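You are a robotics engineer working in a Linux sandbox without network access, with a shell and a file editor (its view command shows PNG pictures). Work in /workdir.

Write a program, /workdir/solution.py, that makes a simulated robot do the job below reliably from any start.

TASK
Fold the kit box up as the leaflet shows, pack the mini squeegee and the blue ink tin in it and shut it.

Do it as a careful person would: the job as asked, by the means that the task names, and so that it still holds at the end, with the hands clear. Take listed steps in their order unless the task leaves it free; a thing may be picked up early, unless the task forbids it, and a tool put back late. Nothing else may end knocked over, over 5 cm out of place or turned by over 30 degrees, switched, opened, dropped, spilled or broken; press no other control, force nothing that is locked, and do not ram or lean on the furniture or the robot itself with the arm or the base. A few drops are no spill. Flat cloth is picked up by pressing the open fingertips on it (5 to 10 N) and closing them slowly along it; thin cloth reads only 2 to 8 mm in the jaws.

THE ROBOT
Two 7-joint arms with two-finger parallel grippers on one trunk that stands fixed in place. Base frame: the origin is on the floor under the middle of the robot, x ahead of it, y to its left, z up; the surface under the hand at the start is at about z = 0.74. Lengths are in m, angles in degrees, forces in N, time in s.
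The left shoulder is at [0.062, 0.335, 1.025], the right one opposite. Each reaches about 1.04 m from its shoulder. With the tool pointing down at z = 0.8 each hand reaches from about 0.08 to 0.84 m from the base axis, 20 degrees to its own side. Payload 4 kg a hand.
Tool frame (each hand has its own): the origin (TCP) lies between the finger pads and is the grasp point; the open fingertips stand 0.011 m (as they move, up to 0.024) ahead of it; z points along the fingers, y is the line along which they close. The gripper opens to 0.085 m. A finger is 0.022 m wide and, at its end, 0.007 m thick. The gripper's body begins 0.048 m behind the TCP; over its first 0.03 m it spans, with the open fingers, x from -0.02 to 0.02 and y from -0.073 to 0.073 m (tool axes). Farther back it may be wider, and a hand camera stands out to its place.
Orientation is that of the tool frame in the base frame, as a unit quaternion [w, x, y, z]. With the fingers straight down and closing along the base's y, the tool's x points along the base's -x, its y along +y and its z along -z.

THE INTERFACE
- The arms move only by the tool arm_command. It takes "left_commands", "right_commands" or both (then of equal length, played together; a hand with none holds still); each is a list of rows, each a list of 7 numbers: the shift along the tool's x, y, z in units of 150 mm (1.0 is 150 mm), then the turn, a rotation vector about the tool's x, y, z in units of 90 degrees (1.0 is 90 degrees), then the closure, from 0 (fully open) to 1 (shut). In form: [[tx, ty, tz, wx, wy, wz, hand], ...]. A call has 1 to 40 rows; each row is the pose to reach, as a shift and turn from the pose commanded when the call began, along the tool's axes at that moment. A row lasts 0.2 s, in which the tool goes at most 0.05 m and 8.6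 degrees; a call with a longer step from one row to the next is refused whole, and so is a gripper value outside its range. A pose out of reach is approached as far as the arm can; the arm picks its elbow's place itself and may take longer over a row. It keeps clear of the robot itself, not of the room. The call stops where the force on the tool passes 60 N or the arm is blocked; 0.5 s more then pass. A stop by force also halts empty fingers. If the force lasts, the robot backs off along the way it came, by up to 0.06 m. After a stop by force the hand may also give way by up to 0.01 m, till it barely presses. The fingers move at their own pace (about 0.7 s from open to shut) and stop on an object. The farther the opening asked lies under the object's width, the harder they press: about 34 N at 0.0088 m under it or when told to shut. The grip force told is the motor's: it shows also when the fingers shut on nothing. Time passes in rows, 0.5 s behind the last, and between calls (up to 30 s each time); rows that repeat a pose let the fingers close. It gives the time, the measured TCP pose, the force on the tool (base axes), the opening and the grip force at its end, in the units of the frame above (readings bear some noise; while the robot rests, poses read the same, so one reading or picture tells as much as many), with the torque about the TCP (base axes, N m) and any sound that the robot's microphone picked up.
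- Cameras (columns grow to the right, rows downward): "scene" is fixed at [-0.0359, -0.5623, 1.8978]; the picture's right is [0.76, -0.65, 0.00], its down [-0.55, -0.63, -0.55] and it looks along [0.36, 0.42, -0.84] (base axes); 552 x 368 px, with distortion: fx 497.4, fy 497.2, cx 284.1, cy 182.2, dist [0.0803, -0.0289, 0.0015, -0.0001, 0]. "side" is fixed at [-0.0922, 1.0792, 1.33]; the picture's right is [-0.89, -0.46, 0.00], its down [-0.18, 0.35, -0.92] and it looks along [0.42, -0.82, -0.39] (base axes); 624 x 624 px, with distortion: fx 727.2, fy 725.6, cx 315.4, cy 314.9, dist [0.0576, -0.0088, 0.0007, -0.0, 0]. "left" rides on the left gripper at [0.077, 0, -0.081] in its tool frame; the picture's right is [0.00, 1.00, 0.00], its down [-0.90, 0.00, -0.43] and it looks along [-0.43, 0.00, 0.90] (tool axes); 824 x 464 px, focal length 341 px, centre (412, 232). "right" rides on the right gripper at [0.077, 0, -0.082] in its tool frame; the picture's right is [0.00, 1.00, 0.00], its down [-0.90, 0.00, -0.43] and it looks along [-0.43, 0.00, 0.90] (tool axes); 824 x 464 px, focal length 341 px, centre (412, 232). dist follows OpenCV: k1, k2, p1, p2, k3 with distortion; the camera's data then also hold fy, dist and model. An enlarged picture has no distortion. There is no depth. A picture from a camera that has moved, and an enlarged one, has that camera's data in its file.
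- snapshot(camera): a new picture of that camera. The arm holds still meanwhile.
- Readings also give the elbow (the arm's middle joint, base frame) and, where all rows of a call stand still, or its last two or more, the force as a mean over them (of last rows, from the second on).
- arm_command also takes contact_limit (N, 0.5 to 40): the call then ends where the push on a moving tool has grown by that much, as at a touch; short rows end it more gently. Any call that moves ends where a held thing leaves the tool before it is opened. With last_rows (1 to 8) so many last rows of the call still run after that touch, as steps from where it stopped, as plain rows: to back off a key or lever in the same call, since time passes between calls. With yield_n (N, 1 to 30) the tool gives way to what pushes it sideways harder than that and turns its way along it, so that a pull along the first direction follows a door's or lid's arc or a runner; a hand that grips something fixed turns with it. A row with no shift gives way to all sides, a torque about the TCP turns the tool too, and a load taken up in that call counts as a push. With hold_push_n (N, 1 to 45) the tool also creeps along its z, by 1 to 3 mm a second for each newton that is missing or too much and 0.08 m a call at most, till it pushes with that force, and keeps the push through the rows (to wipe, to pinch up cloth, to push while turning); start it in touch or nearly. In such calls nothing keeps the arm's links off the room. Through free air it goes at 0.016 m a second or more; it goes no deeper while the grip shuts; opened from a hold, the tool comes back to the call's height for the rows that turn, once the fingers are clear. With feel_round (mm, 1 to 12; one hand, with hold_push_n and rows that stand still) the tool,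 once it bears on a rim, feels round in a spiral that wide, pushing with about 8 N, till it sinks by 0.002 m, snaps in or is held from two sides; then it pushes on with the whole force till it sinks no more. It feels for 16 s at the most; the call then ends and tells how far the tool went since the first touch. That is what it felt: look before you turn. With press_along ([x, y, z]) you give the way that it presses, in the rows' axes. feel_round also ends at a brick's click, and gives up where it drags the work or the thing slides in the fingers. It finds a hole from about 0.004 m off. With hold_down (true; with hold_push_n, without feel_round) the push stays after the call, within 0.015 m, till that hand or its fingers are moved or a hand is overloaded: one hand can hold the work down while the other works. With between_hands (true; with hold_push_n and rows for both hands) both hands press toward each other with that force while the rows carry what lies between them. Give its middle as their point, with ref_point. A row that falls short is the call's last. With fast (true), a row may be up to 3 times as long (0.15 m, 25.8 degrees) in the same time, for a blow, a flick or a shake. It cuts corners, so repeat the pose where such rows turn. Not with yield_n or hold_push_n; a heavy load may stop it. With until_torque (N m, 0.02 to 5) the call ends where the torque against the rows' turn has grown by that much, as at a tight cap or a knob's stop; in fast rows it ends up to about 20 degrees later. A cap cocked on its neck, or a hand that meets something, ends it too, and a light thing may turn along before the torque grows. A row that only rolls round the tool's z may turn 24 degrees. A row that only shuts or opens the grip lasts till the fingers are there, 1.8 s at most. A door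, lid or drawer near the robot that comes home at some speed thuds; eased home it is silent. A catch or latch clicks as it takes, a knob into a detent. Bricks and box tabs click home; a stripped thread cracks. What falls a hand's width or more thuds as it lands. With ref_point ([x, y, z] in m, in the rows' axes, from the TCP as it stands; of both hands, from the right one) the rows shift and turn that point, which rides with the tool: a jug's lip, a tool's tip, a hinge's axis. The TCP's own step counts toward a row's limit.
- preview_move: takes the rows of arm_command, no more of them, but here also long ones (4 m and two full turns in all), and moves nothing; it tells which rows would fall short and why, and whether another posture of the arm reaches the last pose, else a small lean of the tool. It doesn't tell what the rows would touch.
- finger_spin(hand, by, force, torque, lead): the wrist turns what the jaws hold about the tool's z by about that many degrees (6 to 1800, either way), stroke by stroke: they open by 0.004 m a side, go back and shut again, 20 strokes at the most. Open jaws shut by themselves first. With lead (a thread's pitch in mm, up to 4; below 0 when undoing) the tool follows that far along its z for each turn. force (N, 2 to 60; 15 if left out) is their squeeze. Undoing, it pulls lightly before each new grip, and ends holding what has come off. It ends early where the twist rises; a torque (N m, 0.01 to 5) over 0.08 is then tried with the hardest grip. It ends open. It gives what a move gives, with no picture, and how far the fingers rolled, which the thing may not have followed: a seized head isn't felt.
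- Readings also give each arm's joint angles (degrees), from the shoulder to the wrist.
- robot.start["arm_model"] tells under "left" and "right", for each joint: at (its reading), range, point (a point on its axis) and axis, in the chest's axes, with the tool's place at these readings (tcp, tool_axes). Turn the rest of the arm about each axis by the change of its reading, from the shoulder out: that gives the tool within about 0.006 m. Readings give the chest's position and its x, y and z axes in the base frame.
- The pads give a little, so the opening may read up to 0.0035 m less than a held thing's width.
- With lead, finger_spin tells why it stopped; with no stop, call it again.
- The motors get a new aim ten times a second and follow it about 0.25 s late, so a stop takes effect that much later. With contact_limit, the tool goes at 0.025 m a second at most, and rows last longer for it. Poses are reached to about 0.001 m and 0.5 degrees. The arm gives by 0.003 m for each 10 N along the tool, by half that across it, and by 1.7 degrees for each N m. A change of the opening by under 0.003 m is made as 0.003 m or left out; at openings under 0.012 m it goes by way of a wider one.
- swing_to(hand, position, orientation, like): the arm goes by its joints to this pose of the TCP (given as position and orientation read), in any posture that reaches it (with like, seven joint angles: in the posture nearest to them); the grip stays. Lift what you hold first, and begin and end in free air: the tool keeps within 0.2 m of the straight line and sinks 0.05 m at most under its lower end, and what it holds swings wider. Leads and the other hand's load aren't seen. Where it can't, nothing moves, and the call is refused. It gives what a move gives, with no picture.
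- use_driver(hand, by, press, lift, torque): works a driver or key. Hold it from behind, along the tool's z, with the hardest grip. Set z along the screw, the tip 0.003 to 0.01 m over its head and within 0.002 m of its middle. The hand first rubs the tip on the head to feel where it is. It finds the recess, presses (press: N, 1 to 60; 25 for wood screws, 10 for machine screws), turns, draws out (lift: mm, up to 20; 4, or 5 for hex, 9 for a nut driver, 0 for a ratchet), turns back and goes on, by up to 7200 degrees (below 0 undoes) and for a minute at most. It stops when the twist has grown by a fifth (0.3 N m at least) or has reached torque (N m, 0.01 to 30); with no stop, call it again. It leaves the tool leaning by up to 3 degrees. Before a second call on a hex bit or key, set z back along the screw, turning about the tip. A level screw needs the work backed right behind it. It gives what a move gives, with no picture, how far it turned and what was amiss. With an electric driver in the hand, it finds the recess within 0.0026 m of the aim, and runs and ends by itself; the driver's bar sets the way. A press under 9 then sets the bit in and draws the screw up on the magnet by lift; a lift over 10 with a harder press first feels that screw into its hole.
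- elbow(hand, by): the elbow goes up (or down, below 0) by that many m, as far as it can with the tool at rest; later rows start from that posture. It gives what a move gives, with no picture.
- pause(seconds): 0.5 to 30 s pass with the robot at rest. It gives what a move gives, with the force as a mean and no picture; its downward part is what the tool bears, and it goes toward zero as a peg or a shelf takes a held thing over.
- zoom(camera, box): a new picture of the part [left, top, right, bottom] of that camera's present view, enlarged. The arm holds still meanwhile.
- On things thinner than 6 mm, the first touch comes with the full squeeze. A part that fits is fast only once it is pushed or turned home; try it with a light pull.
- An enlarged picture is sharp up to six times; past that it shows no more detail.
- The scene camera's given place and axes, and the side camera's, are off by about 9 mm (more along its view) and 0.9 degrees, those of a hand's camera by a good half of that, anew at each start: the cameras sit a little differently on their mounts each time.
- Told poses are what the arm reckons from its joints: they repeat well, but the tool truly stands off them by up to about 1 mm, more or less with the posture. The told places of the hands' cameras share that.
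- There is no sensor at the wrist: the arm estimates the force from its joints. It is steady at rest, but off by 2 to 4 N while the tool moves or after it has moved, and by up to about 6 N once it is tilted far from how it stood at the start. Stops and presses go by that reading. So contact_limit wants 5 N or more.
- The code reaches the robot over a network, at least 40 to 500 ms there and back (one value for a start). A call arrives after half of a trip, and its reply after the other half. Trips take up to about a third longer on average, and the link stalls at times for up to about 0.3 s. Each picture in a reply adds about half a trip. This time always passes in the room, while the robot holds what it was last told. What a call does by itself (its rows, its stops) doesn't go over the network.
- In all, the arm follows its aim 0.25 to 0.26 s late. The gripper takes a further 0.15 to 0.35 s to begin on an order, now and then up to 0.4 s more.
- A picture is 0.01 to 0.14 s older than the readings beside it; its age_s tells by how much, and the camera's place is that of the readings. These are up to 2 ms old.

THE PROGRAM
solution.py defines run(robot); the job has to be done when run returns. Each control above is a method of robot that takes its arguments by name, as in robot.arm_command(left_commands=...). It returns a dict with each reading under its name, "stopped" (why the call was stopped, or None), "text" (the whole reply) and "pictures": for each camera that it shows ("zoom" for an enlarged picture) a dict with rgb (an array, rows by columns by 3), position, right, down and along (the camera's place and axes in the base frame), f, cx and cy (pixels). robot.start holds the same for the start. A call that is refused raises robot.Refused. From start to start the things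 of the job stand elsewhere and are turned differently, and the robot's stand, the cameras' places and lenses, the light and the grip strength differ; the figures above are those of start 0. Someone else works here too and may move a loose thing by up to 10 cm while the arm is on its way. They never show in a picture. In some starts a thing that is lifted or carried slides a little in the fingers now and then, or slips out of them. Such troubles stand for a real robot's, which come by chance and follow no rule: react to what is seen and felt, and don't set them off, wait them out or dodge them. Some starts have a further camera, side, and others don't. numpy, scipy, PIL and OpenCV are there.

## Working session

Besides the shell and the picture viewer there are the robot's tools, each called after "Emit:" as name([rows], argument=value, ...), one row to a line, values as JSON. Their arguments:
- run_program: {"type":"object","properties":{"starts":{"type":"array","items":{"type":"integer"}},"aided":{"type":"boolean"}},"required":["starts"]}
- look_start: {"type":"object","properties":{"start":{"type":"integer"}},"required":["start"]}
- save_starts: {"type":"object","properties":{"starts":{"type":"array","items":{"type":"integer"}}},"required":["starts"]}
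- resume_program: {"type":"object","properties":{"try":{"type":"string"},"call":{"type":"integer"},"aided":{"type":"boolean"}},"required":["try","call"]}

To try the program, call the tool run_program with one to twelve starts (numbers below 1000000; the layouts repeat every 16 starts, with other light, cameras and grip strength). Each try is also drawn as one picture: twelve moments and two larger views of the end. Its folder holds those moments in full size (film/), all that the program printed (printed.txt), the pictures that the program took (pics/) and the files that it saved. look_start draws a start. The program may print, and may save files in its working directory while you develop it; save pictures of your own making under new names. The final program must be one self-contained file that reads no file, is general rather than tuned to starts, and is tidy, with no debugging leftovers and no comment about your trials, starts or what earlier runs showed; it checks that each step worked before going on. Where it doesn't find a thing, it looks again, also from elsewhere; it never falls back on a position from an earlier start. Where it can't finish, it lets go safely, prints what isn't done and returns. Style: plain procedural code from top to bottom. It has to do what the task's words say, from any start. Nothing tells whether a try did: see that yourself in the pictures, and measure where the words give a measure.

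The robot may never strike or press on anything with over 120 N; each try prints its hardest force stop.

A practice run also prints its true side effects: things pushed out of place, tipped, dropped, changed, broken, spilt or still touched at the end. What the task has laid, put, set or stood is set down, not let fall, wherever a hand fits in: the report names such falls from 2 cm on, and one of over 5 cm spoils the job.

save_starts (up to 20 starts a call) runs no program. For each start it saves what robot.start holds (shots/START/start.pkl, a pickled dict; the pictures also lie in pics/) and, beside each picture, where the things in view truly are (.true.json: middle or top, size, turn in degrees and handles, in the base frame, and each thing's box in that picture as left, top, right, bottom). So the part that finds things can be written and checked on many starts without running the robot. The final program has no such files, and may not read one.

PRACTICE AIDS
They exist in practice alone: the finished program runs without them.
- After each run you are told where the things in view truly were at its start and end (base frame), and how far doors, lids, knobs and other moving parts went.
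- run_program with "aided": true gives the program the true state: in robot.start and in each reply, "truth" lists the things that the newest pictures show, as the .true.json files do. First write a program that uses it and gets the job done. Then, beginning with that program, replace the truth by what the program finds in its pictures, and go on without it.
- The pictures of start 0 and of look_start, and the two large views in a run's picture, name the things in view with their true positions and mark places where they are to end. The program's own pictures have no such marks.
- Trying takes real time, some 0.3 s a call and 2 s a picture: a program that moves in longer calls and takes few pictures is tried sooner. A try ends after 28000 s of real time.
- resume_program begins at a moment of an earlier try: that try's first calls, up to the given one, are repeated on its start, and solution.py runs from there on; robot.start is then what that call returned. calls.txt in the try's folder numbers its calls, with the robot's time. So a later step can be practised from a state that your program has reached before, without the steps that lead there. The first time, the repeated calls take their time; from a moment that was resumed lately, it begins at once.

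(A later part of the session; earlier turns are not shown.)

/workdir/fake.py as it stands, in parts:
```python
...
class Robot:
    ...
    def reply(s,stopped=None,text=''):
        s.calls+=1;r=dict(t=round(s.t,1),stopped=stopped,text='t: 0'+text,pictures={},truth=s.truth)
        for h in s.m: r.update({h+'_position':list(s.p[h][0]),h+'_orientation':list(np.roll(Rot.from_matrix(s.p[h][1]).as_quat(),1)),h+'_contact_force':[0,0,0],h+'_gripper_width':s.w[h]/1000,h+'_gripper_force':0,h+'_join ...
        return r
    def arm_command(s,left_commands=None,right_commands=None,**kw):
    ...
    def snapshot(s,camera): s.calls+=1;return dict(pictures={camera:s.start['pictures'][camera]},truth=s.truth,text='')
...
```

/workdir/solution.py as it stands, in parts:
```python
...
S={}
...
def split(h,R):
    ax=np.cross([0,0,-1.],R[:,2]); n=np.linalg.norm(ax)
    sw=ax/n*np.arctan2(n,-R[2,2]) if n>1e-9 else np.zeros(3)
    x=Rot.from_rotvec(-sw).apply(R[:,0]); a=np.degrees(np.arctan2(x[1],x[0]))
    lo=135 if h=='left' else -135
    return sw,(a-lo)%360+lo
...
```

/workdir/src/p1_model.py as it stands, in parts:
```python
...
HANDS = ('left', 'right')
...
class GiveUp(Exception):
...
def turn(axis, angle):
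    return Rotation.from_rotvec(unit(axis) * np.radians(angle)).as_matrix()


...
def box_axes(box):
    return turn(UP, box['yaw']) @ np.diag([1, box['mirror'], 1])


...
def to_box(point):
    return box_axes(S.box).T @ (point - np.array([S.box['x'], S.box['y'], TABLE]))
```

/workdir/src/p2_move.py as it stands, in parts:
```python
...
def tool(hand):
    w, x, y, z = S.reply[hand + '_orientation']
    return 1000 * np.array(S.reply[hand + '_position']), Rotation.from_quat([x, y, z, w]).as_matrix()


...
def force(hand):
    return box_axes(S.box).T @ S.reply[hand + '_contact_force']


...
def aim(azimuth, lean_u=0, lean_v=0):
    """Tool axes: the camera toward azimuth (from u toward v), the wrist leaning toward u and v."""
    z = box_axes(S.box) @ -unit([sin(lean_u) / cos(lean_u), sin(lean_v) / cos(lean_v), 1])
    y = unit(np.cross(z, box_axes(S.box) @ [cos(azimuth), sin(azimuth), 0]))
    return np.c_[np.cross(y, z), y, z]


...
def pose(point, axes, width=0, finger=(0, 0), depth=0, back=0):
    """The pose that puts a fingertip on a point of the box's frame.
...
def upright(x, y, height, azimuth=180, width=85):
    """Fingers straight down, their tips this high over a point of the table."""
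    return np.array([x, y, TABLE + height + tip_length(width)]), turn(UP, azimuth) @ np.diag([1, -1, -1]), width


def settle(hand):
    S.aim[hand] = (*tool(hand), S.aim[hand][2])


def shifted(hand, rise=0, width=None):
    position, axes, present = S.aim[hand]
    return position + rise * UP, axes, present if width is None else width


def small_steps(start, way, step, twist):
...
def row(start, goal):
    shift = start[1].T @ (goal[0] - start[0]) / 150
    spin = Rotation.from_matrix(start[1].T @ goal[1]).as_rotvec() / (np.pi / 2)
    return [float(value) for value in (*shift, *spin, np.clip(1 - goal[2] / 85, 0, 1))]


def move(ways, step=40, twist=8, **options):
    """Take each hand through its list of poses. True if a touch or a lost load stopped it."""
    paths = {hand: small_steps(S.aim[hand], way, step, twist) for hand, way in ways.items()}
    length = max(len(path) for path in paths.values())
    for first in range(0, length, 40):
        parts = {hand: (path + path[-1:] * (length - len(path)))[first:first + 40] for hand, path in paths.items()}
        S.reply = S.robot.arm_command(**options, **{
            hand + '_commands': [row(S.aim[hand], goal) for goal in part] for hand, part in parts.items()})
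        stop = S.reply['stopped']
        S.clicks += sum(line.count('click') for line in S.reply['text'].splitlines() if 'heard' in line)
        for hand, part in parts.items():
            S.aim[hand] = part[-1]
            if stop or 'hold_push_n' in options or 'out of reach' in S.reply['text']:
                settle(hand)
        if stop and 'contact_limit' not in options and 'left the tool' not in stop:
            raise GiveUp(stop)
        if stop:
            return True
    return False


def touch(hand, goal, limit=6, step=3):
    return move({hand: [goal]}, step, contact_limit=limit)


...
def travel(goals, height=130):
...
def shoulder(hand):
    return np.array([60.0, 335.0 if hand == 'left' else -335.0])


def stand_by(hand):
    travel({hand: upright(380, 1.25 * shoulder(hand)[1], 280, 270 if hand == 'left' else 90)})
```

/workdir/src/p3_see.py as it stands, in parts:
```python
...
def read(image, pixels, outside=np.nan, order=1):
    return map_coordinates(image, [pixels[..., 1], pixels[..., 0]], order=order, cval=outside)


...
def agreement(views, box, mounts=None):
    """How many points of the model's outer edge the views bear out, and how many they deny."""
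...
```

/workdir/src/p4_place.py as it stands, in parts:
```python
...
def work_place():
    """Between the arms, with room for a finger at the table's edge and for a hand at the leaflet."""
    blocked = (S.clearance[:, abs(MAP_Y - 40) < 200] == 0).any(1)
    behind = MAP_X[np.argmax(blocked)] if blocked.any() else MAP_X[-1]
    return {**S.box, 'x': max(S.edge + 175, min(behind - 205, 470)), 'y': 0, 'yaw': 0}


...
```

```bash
        move({hand: [pinch(inner, lean) for inner, lean in stage for _ in range(2)]}, 4, 3)
    move({hand: [shifted(hand, 0, 0)] * 4})
    move({hand: [shifted(hand, 0, 18)] * 2})
    move({hand: [pose((45, -68.3, 22), aim(0), 18)]}, 10)
    move({hand: [pose((45, -68.3, 22), aim(0), 8)] * 3})

    travel({S.rear: pose((-40, -66, 80), aim(180, -10, 35))}, 100)
    for height in (57, 51, 46, 42, 38):
        move({S.rear: [pose((-40, -66, height), aim(180, -10, 35))]}, 3)
        if fingertip(S.rear)[2] < 60 and force(S.rear)[2] > 30 or force(S.rear)[2] > 44:
            break
    move({S.rear: [pose((-40, -50, 120), aim(180, -10, 35))]})
    travel({S.rear: over_back()})
    move({hand: [shifted(hand, 0, 34)]})
    move({hand: [shifted(hand, 70)]})


def fold_front():
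    raise_front()
    for _ in range(3):
        roll_inner_wall()
        travel({S.front: over_front()})
        locate(S.front, {'front': 90, 'top': 90, 'inner': 90})
        if S.box['front'] > 82:
            S.box.update({'top': 90, 'inner': 90})
            return
        S.box.update({'top': 30, 'inner': 70})
        hold(S.rear, (0, 35, 3), aim(180, 0, 35), 0, 35)
    raise GiveUp('the tabs of the inner wall do not hold in their slots')


def raise_wings():
    travel({S.rear: over_lid()})
    for s in (-1, 1):
        hold(S.front, (-22 * s, 158, 3), aim(-90, 0, -28), 42)
        for attempt in range(4):
            overbend(S.rear, ('wing', s), (82 * s, 218), (s, 0), 49, 38, 163 + attempt, 10)
            travel({S.rear: over_lid()})
            locate(S.rear, {('wing', s): 99})
            if 92 < S.box['wing', s] < 120:
                break
        else:
            raise GiveUp('a wing of the lid does not stay up')


def raise_flap():
    """Fold the flap only just past square: its spring is what keeps the lid shut."""
    hold(S.front, (0, 30, 3), aim(-90, 0, -15), 42)
    for _ in range(4):
        def at(distance, height):
            return pose((0, 262.6 + distance, height), aim(0, 0, 4), 70, (0, 1))
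        lift_edge(S.rear, (0, 262.6), (0, 1), 49.4, aim(0, 0, 4))
        move({S.rear: [at(8, 40), at(-2, 38), at(-8, 38)]}, 7)
        wait(3)
        move({S.rear: [at(1, 40), at(20, 40), at(45, 40), at(45, 80)]}, 15)
        travel({S.rear: over_lid()})
        locate(S.rear, {'flap': 58})
        if S.box['flap'] > 40:
            return
    raise GiveUp('the flap of the lid does not stay up')


E
cat > p6_shut.py <<'E'
# ---------------------------------------------------------------- packing and shutting

def lies_well(name):
    """Whether an item lies inside the box, clear of where the wings and the flap come down."""
    item = S.items[name]
    u, v, _ = to_box(np.r_[item[:2], TABLE])
    slant = item[2] - S.box['yaw']
    half_u, half_v = (26, 26) if name == TIN else (45 * abs(cos(slant)) + 21 * abs(sin(slant)),
                                                   45 * abs(sin(slant)) + 21 * abs(cos(slant)))
    return abs(u) + half_u < 74 and (5 if name == SQUEEGEE else -56) < v - half_v and v + half_v < 60


def pack(name, v, azimuth):
    for _ in range(4):
        hand = pick_up(name, 75)
        put_down(hand, name, to_base([0, v, 0])[:2], S.box['yaw'] + azimuth * (1 if hand == 'right' else -1), 3, 75)
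        if lies_well(name):
            return
    raise GiveUp(f'the {name} does not come to lie in the box')


def pack_items():
    travel({S.front: over_front()})
    locate(S.front)
    pack(SQUEEGEE, 31, 0)
    pack(TIN, -24, 90)


def lid_point(back, lid, distance, behind=1.5):
    """A point of the lid, with the back wall and the lid bent by these angles."""
    slope = back + lid
    return np.array([0, 71.6 + 58 * cos(back) + distance * cos(slope) + behind * sin(slope),
                     1.5 + 58 * sin(back) + distance * sin(slope) - behind * cos(slope)])


def lid_pose(point, lean=4, width=85, depth=0, back=0):
    return pose(point, aim(0, 0, lean), width, (0, 1), depth, back)


def lift_lid():
    """Drag the lid's end up by friction, then lay the finger under it."""
    hand = S.rear
    travel({hand: lid_pose((0, 312, 24))})
    move({hand: [lid_pose((0, 262.6 + 50 * cos(a), 50 * sin(a) - 15)) for a in range(45, 86, 10)]
          + [lid_pose((0, 266, 30)), lid_pose((0, 266, 8))]}, 7)
    touch(hand, lid_pose((0, 266, -10)), 14, 2)
    floor = fingertip(hand, 85, (0, 1))[2] - 0.3
    move({hand: [lid_pose((0, 266, floor)), lid_pose((0, 257, floor))]}, 4)
    edge = fingertip(hand, 85, (0, 1))[1] - 264.1
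    move({hand: [lid_pose((0, 129.6 + edge + 128.5 * cos(a), floor + 134.5 * sin(a))) for a in range(0, 25, 3)]}, 8)
    move({hand: [lid_pose(lid_point(back, lid, distance), lean, back=up) for back, lid, distance, lean, up in
                 ((1, 25, 128, 18, 2), (2, 26, 128, 32, 3), (4, 27, 128, 46, 6), (5, 27, 129, 58, 10))]}, 6, 6)
    move({hand: [lid_pose(lid_point(back, 27, distance), 60) for back, distance in ((7, 118), (12, 105), (18, 93))]}, 6, 6)


def swing_lid():
    """One finger pushes the lid over while the other tucks the flap in behind the front wall."""
    hand, width = S.rear, 62

    def tuck(back, lid, flap):
        slope = back + lid + flap
        point = lid_point(back, lid, 133, 0) + [0, 28 * cos(slope) + 1.5 * sin(slope), 28 * sin(slope) - 1.5 * cos(slope)]
        lean = 180 - back - lid - np.degrees(np.arcsin((28 * sin(flap) - 1.5 * cos(flap) + 1.5) / width))
        return pose(point, aim(0, 0, lean), width, (0, -1))

    move({hand: [lid_pose(lid_point(back, lid, 93), lean) for back, lid, lean in (
        (25, 27, 60), (35, 29, 58), (45, 31, 54), (60, 37, 50), (72, 43, 47), (82, 49, 45), (88, 54, 45), (90, 57, 45))]}, 8)
    move({hand: [lid_pose(lid_point(90, 57, 93), 45, narrower) for narrower in (80, 74, 68, width, width)]}, 8)
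    move({hand: [lid_pose(lid_point(90, 57, 93), 16, width)]})
    for stage in (((90, 57, 55), (88, 59, 70), (86, 61, 85)), ((84, 63, 100), (84, 63, 118)),
                  ((85, 69, 120), (86, 76, 120), (86, 80, 118))):
        move({hand: [tuck(*angles) for angles in stage]}, 5, 4)
    hinge = lid_point(88, 78, 0)
    distance = (fingertip(hand, width, (0, 1)) - hinge) @ (lid_point(88, 78, 1) - hinge)
    move({hand: [lid_pose(lid_point(88, 78, distance), lean, width + wider)
                 for lean, wider in ((-7, 5), (0, 10), (25, 10))]}, 5, 5)
    move({hand: [lid_pose(lid_point(90, lid, distance - 6.5), 20, width + 10, 6.5) for lid in (78, 82, 86, 89, 91.5)]}, 3)
    wait(12)
    move({hand: [shifted(hand, 10)]}, 3)


def shut_lid():
    for _ in range(3):
        travel({S.front: over_front(), S.rear: over_lid()})
        hold(S.front, (-55, -70, 60), aim(180, 0, -72), 0, 35, (0, -1), 6.5)
        if S.box.get('back', 0) < 20:
            lift_lid()
        swing_lid()
        travel({S.rear: pose((0, 90, 170), aim(90), 85)}, 170)
        travel({S.front: pose((0, -260, 170), aim(-90), 85)})
        wait(5)
        S.box.update({'back': 90, 'flap': 88})
        locate(S.rear, {'lid': 90, 'back': 90})
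        if S.box['back'] + S.box['lid'] > 175:
            return
    raise GiveUp('the lid does not stay shut')


def clear_hands():
    """Set down what is still held, let go of the card and take both hands up and away."""
    if S.load:
        hand, name, _ = S.load
        touch(hand, shifted(hand, TABLE + 18 - S.aim[hand][0][2]), 6, 4)
        move({hand: [shifted(hand, 0, ITEMS[name][1] + 12)]})
    for hand in HANDS:
        if hand not in S.pressing and opening(hand) < 20:
            move({hand: [shifted(hand, 0, 25)]})
        stand_by(hand)


def prepare():
    survey()
    S.front, S.rear = ('right', 'left') if S.box['mirror'] > 0 else ('left', 'right')
    goal = work_place()
    make_room(slide_way(goal))
    slide_blank(goal)


STEPS = (('finding the things and making room', prepare), ('raising the sides', raise_sides),
         ('folding the ears in', fold_ears), ('locking the front wall', fold_front),
         ('raising the wings', raise_wings), ('raising the flap', raise_flap),
         ('packing the squeegee and the tin', pack_items), ('shutting the lid', shut_lid))


def run(robot):
    S.robot, S.reply, S.clicks, S.load, S.edge = robot, robot.start, 0, None, 0
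    S.aim = {hand: (*tool(hand), 85) for hand in HANDS}
    S.mounts = {hand: np.zeros(6) for hand in HANDS}
    S.pressing, S.card, S.items = set(), {}, {}
    for number, (_, step) in enumerate(STEPS):
        try:
            step()
        except (GiveUp, robot.Refused) as trouble:
            print(f'Stopped: {trouble}. Not done:', '; '.join(what for what, _ in STEPS[number:]) + '.')
            break
    else:
        print('The box is folded, packed and shut.')
    try:
        clear_hands()
    except (GiveUp, robot.Refused) as trouble:
        print(f'The hands could not be taken fully away: {trouble}.')
E
```

```text
(no output)
```

```bash
cd /workdir && cat > src/dev.py <<'E'


# ================================================================ development only
import pickle, zlib, base64, sys, traceback
np.set_printoptions(suppress=True, precision=1, linewidth=220)
_LOG = open('log.txt', 'w'); _CALLS = open('moves.txt', 'w'); _T = {}; _SEEN = {}; _N = [0]; _V = []
def log(*a): print('%3d t=%.0f' % (_N[0], S.reply['t']), *a, file=_LOG, flush=True)
class _Robot:
    def __init__(s, r): s.r = r; s.start = r.start; s.Refused = r.Refused
    def __getattr__(s, name):
        def call(**kw):
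            r = getattr(s.r, name)(**kw); _N[0] += 1
            if r.get('truth') is not None and name == 'snapshot':
                x = r['truth']; _T.clear(); _T.update({y['name']: y for y in (x['things'] if isinstance(x, dict) else x)})
                _V.append((_N[0], kw['camera']))
            if name == 'arm_command':
                f = sys._getframe(1); who = []
                while f and len(who) < 6: who.append('%s:%d' % (f.f_code.co_name, f.f_lineno)); f = f.f_back
                who = ' '.join(w for w in who if w.split(':')[0] not in ('move', 'run', '_run', '<module>'))[:60]
                ex = [l[:220] for l in r['text'].split('\n') if l and not l.startswith(('t:', 'left_', 'right_', 'chest', 'left joints allow', 'right joints allow', 'stops so far')) and 'by as much as was asked' not in l and 'left the tool' not in l]
                if ex: log('>>', who, ex)
                for h in HANDS:
                    if h + '_commands' in kw:
                        p = 1000 * np.array(r[h + '_position']); ok = hasattr(S, 'box')
                        print(_N[0], r['t'], who, h, to_box(p) if ok else p, box_axes(S.box).T @ r[h + '_contact_force'] if ok else '', round(1000 * r[h + '_gripper_width'], 1), np.round(r[h + '_joint angles']).astype(int), (r['stopped'] or '')[-0:50], file=_CALLS, flush=True)
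            return r
        return call
def _true_name(n):
    lr = lambda s: 'left' if s * S.box['mirror'] < 0 else 'right'
    if isinstance(n, str): return 'kit box ' + dict(front='front wall', top='wall top', inner='inner wall', back='back wall', lid='lid', flap='lid flap', base='')[n]
    return 'kit box ' + {'side': '%s side' % lr(n[1]), 'wing': '%s lid wing' % lr(n[1]), 'ear': '%s %s ear' % (lr(n[1]), 'back' if n[-1] > 0 else 'front')}[n[0]]
def _short(n): return n if isinstance(n, str) else n[0][0] + ''.join('+' if k > 0 else '-' for k in n[1:])
def compare(tag):
    out = []
    piv = {'': (0, 0), ' left side': (-86.4, 0), ' right side': (86.4, 0), ' front wall': (0, -71.6), ' back wall': (0, 71.6)}
    if abs(_T.get('kit box back wall', {}).get('now', 9)) < 2:
        piv[' lid'] = (0, 129.6)
        if abs(_T.get('kit box lid', {}).get('now', 9)) < 2: piv.update({' lid flap': (0, 262.6), ' left lid wing': (-82, 196.3), ' right lid wing': (82, 196.3)})
    A = [(np.array(_T['kit box' + n]['pivot' if n else 'centre'][:2]) * 1000, q) for n, q in piv.items() if 'kit box' + n in _T]
    if len(A) >= 3:
        Q = np.array([q for _, q in A], float); A = np.array([a for a, _ in A]); a = A - A.mean(0); q = Q - Q.mean(0)
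        yaw = np.degrees(np.arctan2((q[:, 0] * a[:, 1] - q[:, 1] * a[:, 0]).sum(), (q * a).sum())); c = A.mean(0) - turn(UP, yaw)[:2, :2] @ Q.mean(0)
        out.append('err %.1f %.1f %.1f' % (S.box['x'] - c[0], S.box['y'] - c[1], (S.box['yaw'] - yaw + 90) % 180 - 90))
    for n in PANELS:
        t = _T.get(_true_name(n), {}).get('now'); e = S.box.get(n, 0); old = _SEEN.get(n, (0, 0))
        if abs(e - old[0]) > 2.5 or t is not None and abs(t - old[1]) > 2.5:
            out.append('%s=%.0f/%s' % (_short(n), e, '?' if t is None else '%.0f' % t)); _SEEN[n] = (e, old[1] if t is None else t)
    log(tag, '(%.1f %.1f %.1f)' % (S.box['x'], S.box['y'], S.box['yaw']), *out)
def _state(): return {k: (np.uint8(np.clip(v, 0, 255)) if k in ('room', 'clearance') else v) for k, v in vars(S).items() if k not in ('robot', 'reply')}
_locate, _sight, _survey, _look, _run = locate, sight, survey, look, run
_PICS = []
def look(hand):
    v = _look(hand); _PICS.append((_N[0], hand, pickle.dumps((getattr(S, 'box', None), S.mounts, S.card)), dict(_T)))
    pickle.dump(_PICS, open('looks.pkl', 'wb')); return v
def locate(hand, expected=None):
    v = _locate(hand, expected); compare('%-12s %s' % (sys._getframe(1).f_code.co_name, '%d/%d' % agreement([v], S.box))); return v
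def sight(name, views, around, span, floor=0):
    r = _sight(name, views, around, span, floor); t = _T.get(name)
    log('sight', name[-3:], sys._getframe(1).f_code.co_name, r, '' if t is None or r is None else 'err %s z=%.0f tilt=%s' % (np.r_[r[:2] - 1000 * np.array(t['centre'][:2]), (r[2] - t['yaw']) % 180 - 90], 1000 * t['centre'][2] - 740, t.get('tilt')))
    return r
def survey():
    _survey(); compare('survey'); log('edge', S.edge, 'work', work_place()['x'], 'mirror', S.box['mirror'], S.mounts)
    cv2.imwrite('map.png', np.hstack([np.uint8(np.clip(m * 2, 0, 255))[::-1, ::-1] for m in (S.room, S.clearance)]))
def _wrap(k, step):
    def go():
        if k < FIRST or k > LAST: return
        if k == FIRST and STATE:
            vars(S).update(pickle.loads(zlib.decompress(base64.b64decode(STATE)))); S.room = S.room.astype(float); S.clearance = S.clearance.astype(float)
        pickle.dump((_N[0], _state()), open('state%d.pkl' % k, 'wb')); log('STEP', k, step.__name__)
        step()
        pickle.dump((_N[0], _state()), open('state%d.pkl' % (k + 1), 'wb'))
    return go
STEPS = tuple((w, _wrap(k, s)) for k, (w, s) in enumerate(STEPS))
def run(robot):
    _N[0] = CALL0
    try: _run(_Robot(robot))
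    except Exception: traceback.print_exc(file=sys.stdout); raise
    log('END clicks', S.clicks)
E
cat > build.py <<'E'
"""build.py [final | LAST | RUN START FIRST LAST]"""
import sys,glob,pickle,zlib,base64
code=''.join(open(f).read() for f in sorted(glob.glob('src/p[0-9]_*.py')))
a=sys.argv[1:]
if a!=['final']:
    first,last,state,call=0,99,'',0
    if len(a)==1: last=int(a[0])
    if len(a)==4:
        first,last=int(a[2]),int(a[3]); d='runs/%03d_start%s'%(int(a[0]),a[1])
        call,st=pickle.load(open(f'{d}/state{first}.pkl','rb')); state=base64.b64encode(zlib.compress(pickle.dumps(st),9)).decode(); print('resume',d[5:],'call',call)
    code+=open('src/dev.py').read()+f'FIRST, LAST, CALL0 = {first}, {last}, {call}\nSTATE = "{state}"\n'
open('solution.py','w').write(code); compile(code,'solution.py','exec')
E
python3 build.py 0 && wc -l src/p*.py && head -20 runs/028_start0/calls.txt | cut -c1-120
```

```text
  128 src/p1_model.py
  164 src/p2_move.py
  224 src/p3_see.py
  210 src/p4_place.py
  244 src/p5_fold.py
  141 src/p6_shut.py
 1111 total
1 0.2 s snapshot
2 2.8 s arm_command
3 3.0 s snapshot
4 3.4 s snapshot
5 9.3 s arm_command
6 9.6 s snapshot
7 10.1 s snapshot
8 13.8 s arm_command
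9 14.1 s snapshot
10 14.4 s snapshot
```

Emit:
run_program(starts=[4,6,3], aided=true)

```text
start 4: the program ran to its end; ended at 21 s after 11 calls; force stops 0; side effects: none; picture: runs/029_start4/film.png
truly, at the start (base frame, m): kit box middle [0.39, 0.287, 0.741], turned 28.0 degrees; mini squeegee middle [0.497, 0.011, 0.748], turned 145.0 degrees; kit box inside top [0.389, 0.288, 0.743], turned 28.0 degrees; blue ink tin middle [0.28, -0.041, 0.748], turned 1.0 degrees; kit box right back ear middle [0.447, 0.427, 0.741], turned to 0.0 degrees (shut 90.0, open 0.0); kit box right lid wing middle [0.388, 0.512, 0.741], turned to 0.0 degrees (shut 90.0, open 0.0); kit box right side middle [0.492, 0.341, 0.741], turned to -0.0 degrees (shut 90.0, open 0.0); kit box back wall middle [0.343, 0.376, 0.741], turned to -0.0 degrees (shut 90.0, open 0.0); kit box lid middle [0.298, 0.46, 0.741], turned to -0.0 degrees (shut 90.0, open 0.0); kit box lid flap middle [0.256, 0.54, 0.741], turned to 0.0 degrees (shut 90.0, open 0.0); kit box right front ear middle [0.538, 0.255, 0.741], turned to -0.0 degrees (shut 90.0, open 0.0); lid middle [0.83, -0.3, 0.821], turned -85.0 degrees; kit box left lid wing middle [0.205, 0.414, 0.741], turned to 0.0 degrees (shut 90.0, open 0.0); kit box left back ear middle [0.243, 0.319, 0.741], turned to 0.0 degrees (shut 90.0, open 0.0); kit box front wall middle [0.437, 0.198, 0.741], turned to -0.0 degrees (shut 90.0, open 0.0); box leaflet middle [0.786, 0.313, 0.873], turned -84.0 degrees
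truly, at the end (base frame, m): kit box middle [0.39, 0.287, 0.741], turned 28.0 degrees; mini squeegee middle [0.497, 0.011, 0.748], turned 145.0 degrees; kit box inside top [0.389, 0.288, 0.743], turned 28.0 degrees; blue ink tin middle [0.28, -0.041, 0.748], turned 1.0 degrees; kit box back wall middle [0.343, 0.376, 0.741], turned to -0.0 degrees (shut 90.0, open 0.0); kit box lid middle [0.298, 0.46, 0.741], turned to -0.0 degrees (shut 90.0, open 0.0); kit box left lid wing middle [0.205, 0.414, 0.741], turned to 0.0 degrees (shut 90.0, open 0.0); kit box left back ear middle [0.243, 0.319, 0.741], turned to 0.0 degrees (shut 90.0, open 0.0); kit box right lid wing middle [0.388, 0.512, 0.741], turned to 0.0 degrees (shut 90.0, open 0.0); kit box right back ear middle [0.447, 0.427, 0.741], turned to 0.0 degrees (shut 90.0, open 0.0); kit box lid flap middle [0.256, 0.54, 0.741], turned to 0.0 degrees (shut 90.0, open 0.0); kit box left side middle [0.288, 0.233, 0.741], turned to -0.0 degrees (shut 90.0, open 0.0); kit box right side middle [0.492, 0.341, 0.741], turned to -0.0 degrees (shut 90.0, open 0.0); kit box front wall middle [0.437, 0.198, 0.741], turned to -0.0 degrees (shut 90.0, open 0.0); kit box left front ear middle [0.334, 0.146, 0.741], turned to -0.0 degrees (shut 90.0, open 0.0); kit box right front ear middle [0.538, 0.255, 0.741], turned to -0.0 degrees (shut 90.0, open 0.0)
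truly, parts that move: kit box right back ear turns from 90 (shut) to 0 (open) degrees: 0 at the start, 0 to 0 on the way, 0 at the end; kit box right lid wing turns from 90 (shut) to 0 (open) degrees: 0 at the start, 0 to 0 on the way, 0 at the end; kit box right side turns from 90 (shut) to 0 (open) degrees: -0 at the start, -0 to -0 on the way, -0 at the end; kit box back wall turns from 90 (shut) to 0 (open) degrees: -0 at the start, -0 to -0 on the way, -0 at the end; kit box lid turns from 90 (shut) to 0 (open) degrees: -0 at the start, -0 to -0 on the way, -0 at the end; kit box lid flap turns from 90 (shut) to 0 (open) degrees: 0 at the start, 0 to 0 on the way, 0 at the end; kit box right front ear turns from 90 (shut) to 0 (open) degrees: -0 at the start, -0 to -0 on the way, -0 at the end; kit box left lid wing turns from 90 (shut) to 0 (open) degrees: 0 at the start, 0 to 0 on the way, 0 at the end
Stopped: stopped in row 2 (left hand): the arm was blocked (arm near the other arm); the commanded pose is now the measured one. Not done: finding the things and making room; raising the sides; folding the ears in; locking the front wall; raising the wings; raising the flap; packing the squeegee and the tin; shutting the lid.

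start 6: the program ran to its end; ended at 50 s after 33 calls; force stops 0; side effects: none; picture: runs/029_start6/film.png
truly, at the start (base frame, m): kit box middle [0.435, 0.26, 0.741], turned 140.0 degrees; mini squeegee middle [0.245, -0.172, 0.748], turned -110.0 degrees; kit box inside top [0.434, 0.259, 0.743], turned 140.0 degrees; blue ink tin middle [0.381, -0.071, 0.748], turned 98.0 degrees; kit box inner wall middle [0.541, 0.387, 0.741], turned to -0.0 degrees (shut 90.0, open 0.0); kit box right front ear middle [0.409, 0.409, 0.741], turned to -0.0 degrees (shut 90.0, open 0.0); kit box wall top middle [0.521, 0.362, 0.741], turned to -0.0 degrees (shut 90.0, open 0.0); kit box front wall middle [0.5, 0.338, 0.741], turned to -0.0 degrees (shut 90.0, open 0.0); kit box right side middle [0.346, 0.335, 0.741], turned to -0.0 degrees (shut 90.0, open 0.0); kit box left lid wing middle [0.386, 0.041, 0.741], turned to 0.0 degrees (shut 90.0, open 0.0); kit box left front ear middle [0.586, 0.261, 0.741], turned to -0.0 degrees (shut 90.0, open 0.0); kit box left back ear middle [0.46, 0.111, 0.741], turned to 0.0 degrees (shut 90.0, open 0.0); kit box left side middle [0.523, 0.186, 0.741], turned to -0.0 degrees (shut 90.0, open 0.0); kit box right back ear middle [0.284, 0.26, 0.741], turned to 0.0 degrees (shut 90.0, open 0.0); box leaflet middle [0.744, 0.209, 0.873], turned -90.0 degrees; kit box back wall middle [0.37, 0.183, 0.741], turned to -0.0 degrees (shut 90.0, open 0.0)
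truly, at the end (base frame, m): kit box middle [0.435, 0.26, 0.741], turned 140.0 degrees; mini squeegee middle [0.245, -0.172, 0.748], turned -110.0 degrees; kit box inside top [0.434, 0.259, 0.743], turned 140.0 degrees; blue ink tin middle [0.226, -0.053, 0.748], turned 53.0 degrees; kit box right front ear middle [0.409, 0.409, 0.741], turned to -0.0 degrees (shut 90.0, open 0.0); kit box right side middle [0.346, 0.335, 0.741], turned to -0.0 degrees (shut 90.0, open 0.0); kit box front wall middle [0.5, 0.338, 0.741], turned to -0.0 degrees (shut 90.0, open 0.0); kit box wall top middle [0.521, 0.362, 0.741], turned to -0.0 degrees (shut 90.0, open 0.0); kit box inner wall middle [0.541, 0.387, 0.741], turned to -0.0 degrees (shut 90.0, open 0.0); kit box right back ear middle [0.284, 0.26, 0.741], turned to 0.0 degrees (shut 90.0, open 0.0); kit box back wall middle [0.37, 0.183, 0.741], turned to -0.0 degrees (shut 90.0, open 0.0); kit box left front ear middle [0.586, 0.261, 0.741], turned to -0.0 degrees (shut 90.0, open 0.0); kit box left side middle [0.523, 0.186, 0.741], turned to -0.0 degrees (shut 90.0, open 0.0); kit box right lid wing middle [0.227, 0.175, 0.741], turned to 0.0 degrees (shut 90.0, open 0.0); kit box lid middle [0.308, 0.11, 0.741], turned to 0.0 degrees (shut 90.0, open 0.0); kit box left back ear middle [0.46, 0.111, 0.741], turned to 0.0 degrees (shut 90.0, open 0.0)
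truly, parts that move: kit box inner wall turns from 90 (shut) to 0 (open) degrees: -0 at the start, -0 to -0 on the way, -0 at the end; kit box right front ear turns from 90 (shut) to 0 (open) degrees: -0 at the start, -0 to -0 on the way, -0 at the end; kit box wall top turns from 90 (shut) to 0 (open) degrees: -0 at the start, -0 to -0 on the way, -0 at the end; kit box front wall turns from 90 (shut) to 0 (open) degrees: -0 at the start, -0 to -0 on the way, -0 at the end; kit box right side turns from 90 (shut) to 0 (open) degrees: -0 at the start, -0 to -0 on the way, -0 at the end; kit box left lid wing turns from 90 (shut) to 0 (open) degrees: 0 at the start, 0 to 0 on the way, 0 at the end; kit box left front ear turns from 90 (shut) to 0 (open) degrees: -0 at the start, -0 to -0 on the way, -0 at the end; kit box left back ear turns from 90 (shut) to 0 (open) degrees: 0 at the start, 0 to 0 on the way, 0 at the end
Stopped: row 1 steps farther than a row can; nothing moved. Not done: finding the things and making room; raising the sides; folding the ears in; locking the front wall; raising the wings; raising the flap; packing the squeegee and the tin; shutting the lid.

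start 3: the program ran to its end; ended at 148 s after 75 calls; force stops 0; side effects: none; picture: runs/029_start3/film.png
truly, at the start (base frame, m): kit box middle [0.439, 0.116, 0.741], turned -24.0 degrees; mini squeegee middle [0.322, -0.205, 0.748], turned 167.0 degrees; kit box inside top [0.44, 0.117, 0.743], turned -24.0 degrees; blue ink tin middle [0.471, -0.19, 0.748], turned 46.0 degrees; kit box back wall middle [0.48, 0.208, 0.741], turned to -0.0 degrees (shut 90.0, open 0.0); kit box right back ear middle [0.584, 0.159, 0.741], turned to 0.0 degrees (shut 90.0, open 0.0); kit box lid middle [0.518, 0.296, 0.741], turned to 0.0 degrees (shut 90.0, open 0.0); kit box right side middle [0.545, 0.069, 0.741], turned to -0.0 degrees (shut 90.0, open 0.0); kit box right lid wing middle [0.614, 0.257, 0.741], turned to 0.0 degrees (shut 90.0, open 0.0); box leaflet middle [0.745, 0.218, 0.873], turned -99.0 degrees; kit box left back ear middle [0.373, 0.252, 0.741], turned to 0.0 degrees (shut 90.0, open 0.0); kit box left lid wing middle [0.424, 0.34, 0.741], turned to 0.0 degrees (shut 90.0, open 0.0); kit box left side middle [0.333, 0.162, 0.741], turned to -0.0 degrees (shut 90.0, open 0.0); kit box lid flap middle [0.554, 0.379, 0.741], turned to -0.0 degrees (shut 90.0, open 0.0); kit box front wall middle [0.399, 0.023, 0.741], turned to -0.0 degrees (shut 90.0, open 0.0); kit box right front ear middle [0.506, -0.02, 0.741], turned to -0.0 degrees (shut 90.0, open 0.0)
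truly, at the end (base frame, m): kit box middle [0.429, 0.003, 0.742], turned -6.0 degrees; mini squeegee middle [0.352, -0.279, 0.748], turned 180.0 degrees; kit box inside top [0.429, 0.004, 0.743], turned -6.0 degrees; blue ink tin middle [0.49, -0.254, 0.748], turned 29.0 degrees; kit box lid flap middle [0.457, 0.288, 0.742], turned to 0.5 degrees (shut 90.0, open 0.0); kit box left lid wing middle [0.345, 0.212, 0.742], turned to 0.4 degrees (shut 90.0, open 0.0); kit box lid middle [0.448, 0.198, 0.741], turned to 0.0 degrees (shut 90.0, open 0.0); kit box inner wall middle [0.412, -0.162, 0.742], turned to 0.2 degrees (shut 90.0, open 0.0); kit box right lid wing middle [0.552, 0.191, 0.742], turned to 0.5 degrees (shut 90.0, open 0.0); kit box wall top middle [0.416, -0.13, 0.742], turned to 0.4 degrees (shut 90.0, open 0.0); kit box left back ear middle [0.324, 0.111, 0.742], turned to 0.1 degrees (shut 90.0, open 0.0); kit box back wall middle [0.439, 0.103, 0.742], turned to -0.0 degrees (shut 90.0, open 0.0); kit box front wall middle [0.419, -0.098, 0.741], turned to 0.0 degrees (shut 90.0, open 0.0); kit box left front ear middle [0.304, -0.083, 0.742], turned to 0.1 degrees (shut 90.0, open 0.0)
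truly, parts that move: kit box back wall turns from 90 (shut) to 0 (open) degrees: -0 at the start, -0.1 to -0 on the way, -0 at the end; kit box right back ear turns from 90 (shut) to 0 (open) degrees: 0 at the start, 0 to 0.1 on the way, 0 at the end; kit box lid turns from 90 (shut) to 0 (open) degrees: 0 at the start, 0 to 0.1 on the way, 0 at the end; kit box right side turns from 90 (shut) to 0 (open) degrees: -0 at the start, -0 to 0.1 on the way, 0.1 at the end; kit box right lid wing turns from 90 (shut) to 0 (open) degrees: 0 at the start, 0 to 0.5 on the way, 0.5 at the end; kit box left back ear turns from 90 (shut) to 0 (open) degrees: 0 at the start, 0 to 0.1 on the way, 0.1 at the end; kit box left lid wing turns from 90 (shut) to 0 (open) degrees: 0 at the start, 0 to 0.4 on the way, 0.4 at the end; kit box left side turns from 90 (shut) to 0 (open) degrees: -0 at the start, -0 to 0.1 on the way, 0 at the end
Stopped: the blank does not slide to the work place. Not done: finding the things and making room; raising the sides; folding the ears in; locking the front wall; raising the wings; raising the flap; packing the squeegee and the tin; shutting the lid.
```

```bash
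cd /workdir && for s in 4 6 3; do echo == $s; cut -c1-260 runs/029_start$s/log.txt; done; tail -4 runs/029_start4/moves.txt | cut -c1-200; tail -7 runs/029_start6/moves.txt | cut -c1-200; grep slide_blank runs/029_start3/moves.txt | grep -v travel | cut -c1-150 | head -14
```

```text
== 4
  0 t=0 STEP 0 prepare
  6 t=7 >> travel:274 survey:541 survey:1173 prepare:1082 go:1181 ['left hand out of reach, approached as far as the arm can: row 11 (row 11: the arm would meet the other arm; short by 0.013 m and 8.0 degrees)', 'right hand out of reach, approached as far as t
  9 t=15 >> travel:274 survey:541 survey:1173 prepare:1082 go:1181 ['left hand out of reach, approached as far as the arm can: row 2 (row 2: the arm would meet the other arm; short by 0.003 m and 5.0 degrees)', 'right hand out of reach, approached as far as th
 10 t=16 >> travel:274 stand_by:290 clear_hands:1078 ['left hand out of reach, approached as far as the arm can: row 2 (row 2: the arm would meet the other arm; short by 0.023 m and 7.0 degrees)']
 11 t=21 END clicks 0
== 6
  0 t=0 STEP 0 prepare
  6 t=7 >> travel:274 survey:541 survey:1173 prepare:1082 go:1181 ['left hand out of reach, approached as far as the arm can: row 12 (row 12: the arm would meet the other arm; short by 0.006 m and 5.0 degrees)']
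  9 t=14 >> travel:274 survey:541 survey:1173 prepare:1082 go:1181 ['left hand out of reach, approached as far as the arm can: row 2 (row 2: the arm would meet the other arm; short by 0.004 m and 7.0 degrees)']
 11 t=16 sight gee survey [ 245.5 -171.9   69.6] err [ 0.5  0.1 89.6] z=8 tilt=0
 11 t=16 sight tin survey [381. -72. 135.] err [  0.  -1. -53.] z=8 tilt=0
 11 t=16 survey (434.0 260.1 -40.1) err -1.0 -0.2 0.1
 11 t=16 edge 176.0 work 447.0 mirror -1 {'left': array([-0.3,  1.9, -0.5, -0.5, -0.6, -0.1]), 'right': array([ 0.3, -2.1,  3.4, -0.1, -0.1,  0.6])}
 13 t=19 sight tin pick_up [379.2 -72.    9.5] err [-1.8 -1.   1.5] z=8 tilt=0
 19 t=29 sight tin put_down [223. -51.   0.] err [-2.  1. 37.] z=38 tilt=0
 24 t=35 sight tin put_down [224.8 -51.4   0. ] err [-1.2  1.6 37. ] z=8 tilt=0
 25 t=35 >> travel:274 slide_blank:617 prepare:1086 go:1181 ['left hand out of reach, approached as far as the arm can: row 3 (row 3: joint 6, 7 at its end (1 is at the shoulder); short by 0.009 m and 6.0 degrees)']
 26 t=38 slide_blank  78/0 (434.6 260.3 -40.1) err -0.4 -0.0 0.0
 27 t=38 >> travel:274 slide_blank:619 prepare:1086 go:1181 ['left hand out of reach, approached as far as the arm can: row 2 (row 2: joint 6, 7 at its end (1 is at the shoulder); short by 0.012 m and 7.0 degrees)']
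 28 t=40 >> touch:232 slide_blank:621 prepare:1086 go:1181 ['left hand out of reach, approached as far as the arm can: row 2 (row 2: joint 6, 7 at its end (1 is at the shoulder); short by 0.005 m and 2.0 degrees)']
 32 t=50 END clicks 0
== 3
  0 t=0 STEP 0 prepare
 11 t=22 sight gee survey [ 321.9 -206.3  167.5] err [ -0.1  -1.3 -89.5] z=8 tilt=0
 11 t=22 sight tin survey [ 468. -191.   90.] err [ -3.  -1. -46.] z=8 tilt=0
 11 t=22 survey (439.0 115.2 -23.7) err -0.5 -0.5 -0.1
 11 t=22 edge 228.0 work 419.0 mirror 1 {'left': array([ 1.7, -0.6, -7.3,  0.2, -0.5,  0.3]), 'right': array([ 0. ,  4.2, -0.7,  0.2,  0.4,  0.2])}
 13 t=28 sight tin pick_up [ 467.8 -191.2  146.3] err [-3.2 -1.2 10.3] z=8 tilt=0
 19 t=38 sight tin put_down [ 489.4 -257.4  146.3] err [-1.6 -1.4 27.3] z=35 tilt=3
 24 t=45 sight tin put_down [ 488.2 -255.4    0. ] err [-1.8 -1.4 61. ] z=8 tilt=0
 26 t=48 sight gee pick_up [ 321.  -204.8  167.5] err [ -1.    0.2 -89.5] z=8 tilt=0
 32 t=58 sight gee put_down [ 344.2 -280.8    1.7] err [ -4.8  -0.8 -88.3] z=38 tilt=0
 37 t=65 sight gee put_down [ 350.4 -280.4    0. ] err [ -1.6  -1.4 -90. ] z=8 tilt=0
 39 t=70 slide_blank  105/0 (439.4 115.1 -23.8) err 0.1 -0.6 -0.1
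 46 t=86 slide_blank  117/0 (435.0 26.3 -13.8) err -0.0 -0.4 -0.1
 48 t=89 slide_blank  103/0 (435.2 26.1 -13.7) err 0.1 -0.7 -0.1
 55 t=103 slide_blank  119/0 (432.7 5.8 -9.3) err 0.0 -0.9 -0.1
 57 t=106 slide_blank  103/0 (433.0 6.0 -9.3) err 0.4 -0.8 -0.1
 64 t=120 slide_blank  117/0 (430.3 2.9 -7.1) err -0.4 -0.8 -0.2
 66 t=122 slide_blank  106/0 (430.6 2.9 -7.1) err -0.1 -0.8 -0.2
 73 t=136 slide_blank  118/0 (428.6 1.9 -5.8) err -0.5 -0.8 -0.1
 75 t=148 END clicks 0
9 16.3 travel:274 survey:541 survey:1173 prepare:1082 go:1181 left [-15.2 140.5 288.2] [ 0.3 -1.1 -0.2] 85.1 [-128  -41  -60  113  -35   90 -175] stopped in row 2 (left hand): the arm was blocked 
9 16.3 travel:274 survey:541 survey:1173 prepare:1082 go:1181 right [-196.9 -204.6  285.8] [ 0.8 -0.1 -0.5] 85.1 [-83 -38 -98  87 -38  88  90] stopped in row 2 (left hand): the arm was blocked 
10 17.4 travel:274 stand_by:290 clear_hands:1078 left [-15.1 140.6 288.2] [ 0.4 -1.  -0.2] 85.1 [-128  -41  -60  113  -35   90 -175] 
11 20.7 travel:274 stand_by:290 clear_hands:1078 right [-344.1 -619.6  289.2] [ 0.8 -0.6 -2.2] 85.1 [-135  -18  -98  103  -19   75  132] 
27 39.8 travel:274 slide_blank:619 prepare:1086 go:1181 left [-138.3  -21.3  272.1] [-0.9  0.3  0.2] 0.0 [  41   68  138  115  -44  118 -175] 
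27 39.8 travel:274 slide_blank:619 prepare:1086 go:1181 right [ 33.4 342.1 151.6] [-0.9 -0.1  0.5] 0.0 [ 67  18  10 117  -4  45 -78] 
28 40.8 touch:232 slide_blank:621 prepare:1086 go:1181 left [-139.1  -22.   270.9] [ 0.4  1.5 -0.8] 0.0 [  41   68  138  115  -44  117 -176] 
29 42.1 clear_hands:1077 _run_code:88 left [-139.1  -21.9  269.7] [ 0.8  0.4 -0.6] 24.8 [  41   68  138  115  -44  117 -176] 
30 44.4 travel:274 stand_by:290 clear_hands:1078 left [-146.   -84.4  288.5] [ 0.1 -0.2 -1.1] 84.7 [  32   65  132  107  -50  117 -176] 
31 45.8 clear_hands:1077 _run_code:88 right [ 33.4 342.1 151.6] [-0.4 -0.6  0.2] 24.8 [ 67  18  10 117  -4  45 -78] 
32 50.2 travel:274 stand_by:290 clear_hands:1078 right [396.  554.8 289.7] [-1.1  0.9  0.8] 85.1 [-17   5  -1 104   0  71 106] 
41 75.7 touch:232 slide_blank:621 prepare:1086 go:1181 right [ -0.  -99.7  26.8] [ 0.2 -0.8  0.6] 0.0 [ -96  -83  -87   96  -83   92 -102] stopped in 
42 77.9 touch:232 slide_blank:621 prepare:1086 go:1181 left [ -0.2 191.   26.8] [-0.2  0.5  0.8] 0.0 [ 12  42  11 104 -13  35 -60] stopped in row 7 (l
43 83.0 slide_blank:624 prepare:1086 go:1181 left [-48.9  63.3  26.5] [-2.7  5.8  8.6] 0.0 [ 30  37  12 119 -17  26 -71] 
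43 83.0 slide_blank:624 prepare:1086 go:1181 right [  67.9 -201.9   26.8] [0.3 3.6 9.1] 0.0 [-105  -81  -87  109  -81   90  -80] 
44 84.0 slide_blank:625 prepare:1086 go:1181 left [-49.4  60.4  47.2] [ 0.7 -0.3 -3.7] 0.0 [ 31  34  14 118 -16  29 -72] 
44 84.0 slide_blank:625 prepare:1086 go:1181 right [  68.6 -204.8   46.8] [ 2.2  1.1 -0.8] 0.0 [-105  -79  -85  108  -78   91  -80] 
50 94.5 touch:232 slide_blank:621 prepare:1086 go:1181 right [   0.3 -100.1   26.7] [-0.  -1.1  2.5] 0.0 [-102  -78  -90  107  -79   86  -75] stopped 
51 96.5 touch:232 slide_blank:621 prepare:1086 go:1181 left [  0.  189.6  26.9] [ 1.9 -1.1  1.7] 0.0 [ 26  41  16 108 -19  33 -74] stopped in row 6 (l
52 99.7 slide_blank:624 prepare:1086 go:1181 left [-54.1 157.5  26.7] [-0.8  5.2 10.3] 0.0 [ 32  37  15 119 -21  26 -77] 
52 99.7 slide_blank:624 prepare:1086 go:1181 right [  14.5 -123.2   26.4] [0.8 4.5 7.2] 0.0 [-105  -78  -91  109  -79   86  -70] 
53 100.8 slide_blank:625 prepare:1086 go:1181 left [-55.4 154.5  46.6] [-0.8 -1.  -1.5] 0.0 [ 33  35  17 118 -20  30 -78] 
53 100.8 slide_blank:625 prepare:1086 go:1181 right [  14.4 -126.3   47.1] [ 1.7  0.7 -2.8] 0.0 [-105  -76  -89  108  -76   86  -70] 
59 111.7 touch:232 slide_blank:621 prepare:1086 go:1181 right [  0.  -99.4  26.7] [ 2.9 -0.5  0. ] 0.0 [-104  -77  -91  108  -79   85  -67] stopped in
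60 113.9 touch:232 slide_blank:621 prepare:1086 go:1181 left [  0.4 190.2  26.9] [ 0.4 -0.1 -0.2] 0.0 [ 31  40  18 111 -22  32 -79] stopped in row 7 (
```

```bash
cd /workdir && python3 - <<'E'
s=open('src/p2_move.py').read()
a=s.index("    paths = {hand: small_steps"); b=s.index("def touch(")
s=s[:a]+'''    paths = {hand: small_steps(S.aim[hand], way, step, twist) for hand, way in ways.items()}
    length = max(len(path) for path in paths.values())
    for first in range(0, length, 40):
        parts = {hand: (path + path[-1:] * (length - len(path)))[first:first + 40] for hand, path in paths.items()}
        S.reply = S.robot.arm_command(**options, **{
            hand + '_commands': [row(S.aim[hand], goal) for goal in part] for hand, part in parts.items()})
        stop, short = S.reply['stopped'], 'out of reach' in S.reply['text']
        S.clicks += sum(line.count('click') for line in S.reply['text'].splitlines() if 'heard' in line)
        for hand, part in parts.items():
            S.aim[hand] = part[-1]
            if stop or short or 'hold_push_n' in options:
                settle(hand)
        if stop and 'contact_limit' not in options and 'left the tool' not in stop:
            raise GiveUp(stop)
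        if stop:
            return True
        if short and first + 40 < length:
            return move({hand: path[first + 40:] or path[-1:] for hand, path in paths.items()}, step, twist, **options)
    return False


'''+s[b:]
s=s.replace("upright(380, 1.25 * shoulder(hand)[1], 280, 270 if hand == 'left' else 90)","upright(480, 1.3 * shoulder(hand)[1], 220, 90 if hand == 'left' else -90)")
open('src/p2_move.py','w').write(s)
E
cat > x1.py <<'E'

def truth():
    x=S.robot.snapshot(camera='scene')['truth']; t={y['name']:y for y in (x['things'] if isinstance(x,dict) else x)}['kit box']
    S.box=dict(x=1000*t['centre'][0],y=1000*t['centre'][1],yaw=t['yaw'],mirror=1); return np.array([S.box['x'],S.box['y'],S.box['yaw']])
def run(robot):
    np.set_printoptions(suppress=True,precision=1)
    S.robot, S.reply, S.clicks, S.load, S.edge = robot, robot.start, 0, None, 0
    S.aim = {hand: (*tool(hand), 85) for hand in HANDS}; S.pressing=set()
    a=truth(); h='left'; sg=1
    for deep,step,w,lean,az in ((5,12,0,0,-90),(5,2,0,0,-90),(1.5,6,0,0,-90),(14,6,0,0,-90),(5,6,70,0,0),(5,6,0,30,-90),(5,6,0,30,0),(5,6,60,-35,0)):
        R=aim(az,0,lean); f=(0,1) if w==60 else (0,0)
        if w==60: f=(0,-1)
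        travel({h:pose((0,58,22),R,w,f)},60); touch(h,pose((0,58,-10),R,w,f))
        move({h:[shifted(h,-deep)]*2}); F0=force(h)
        p,R,w=S.aim[h]; move({h:[(p+[0,40*sg,0],R,w)]},step); F=force(h)
        move({h:[shifted(h,25)]}); b=truth(); print(deep,step,w,lean,az,'moved',(b-a)*[1,sg,1],F0,F); a=b; sg=-sg
E
cat src/p1_model.py src/p2_move.py x1.py > solution.py
```

```text
(no output)
```

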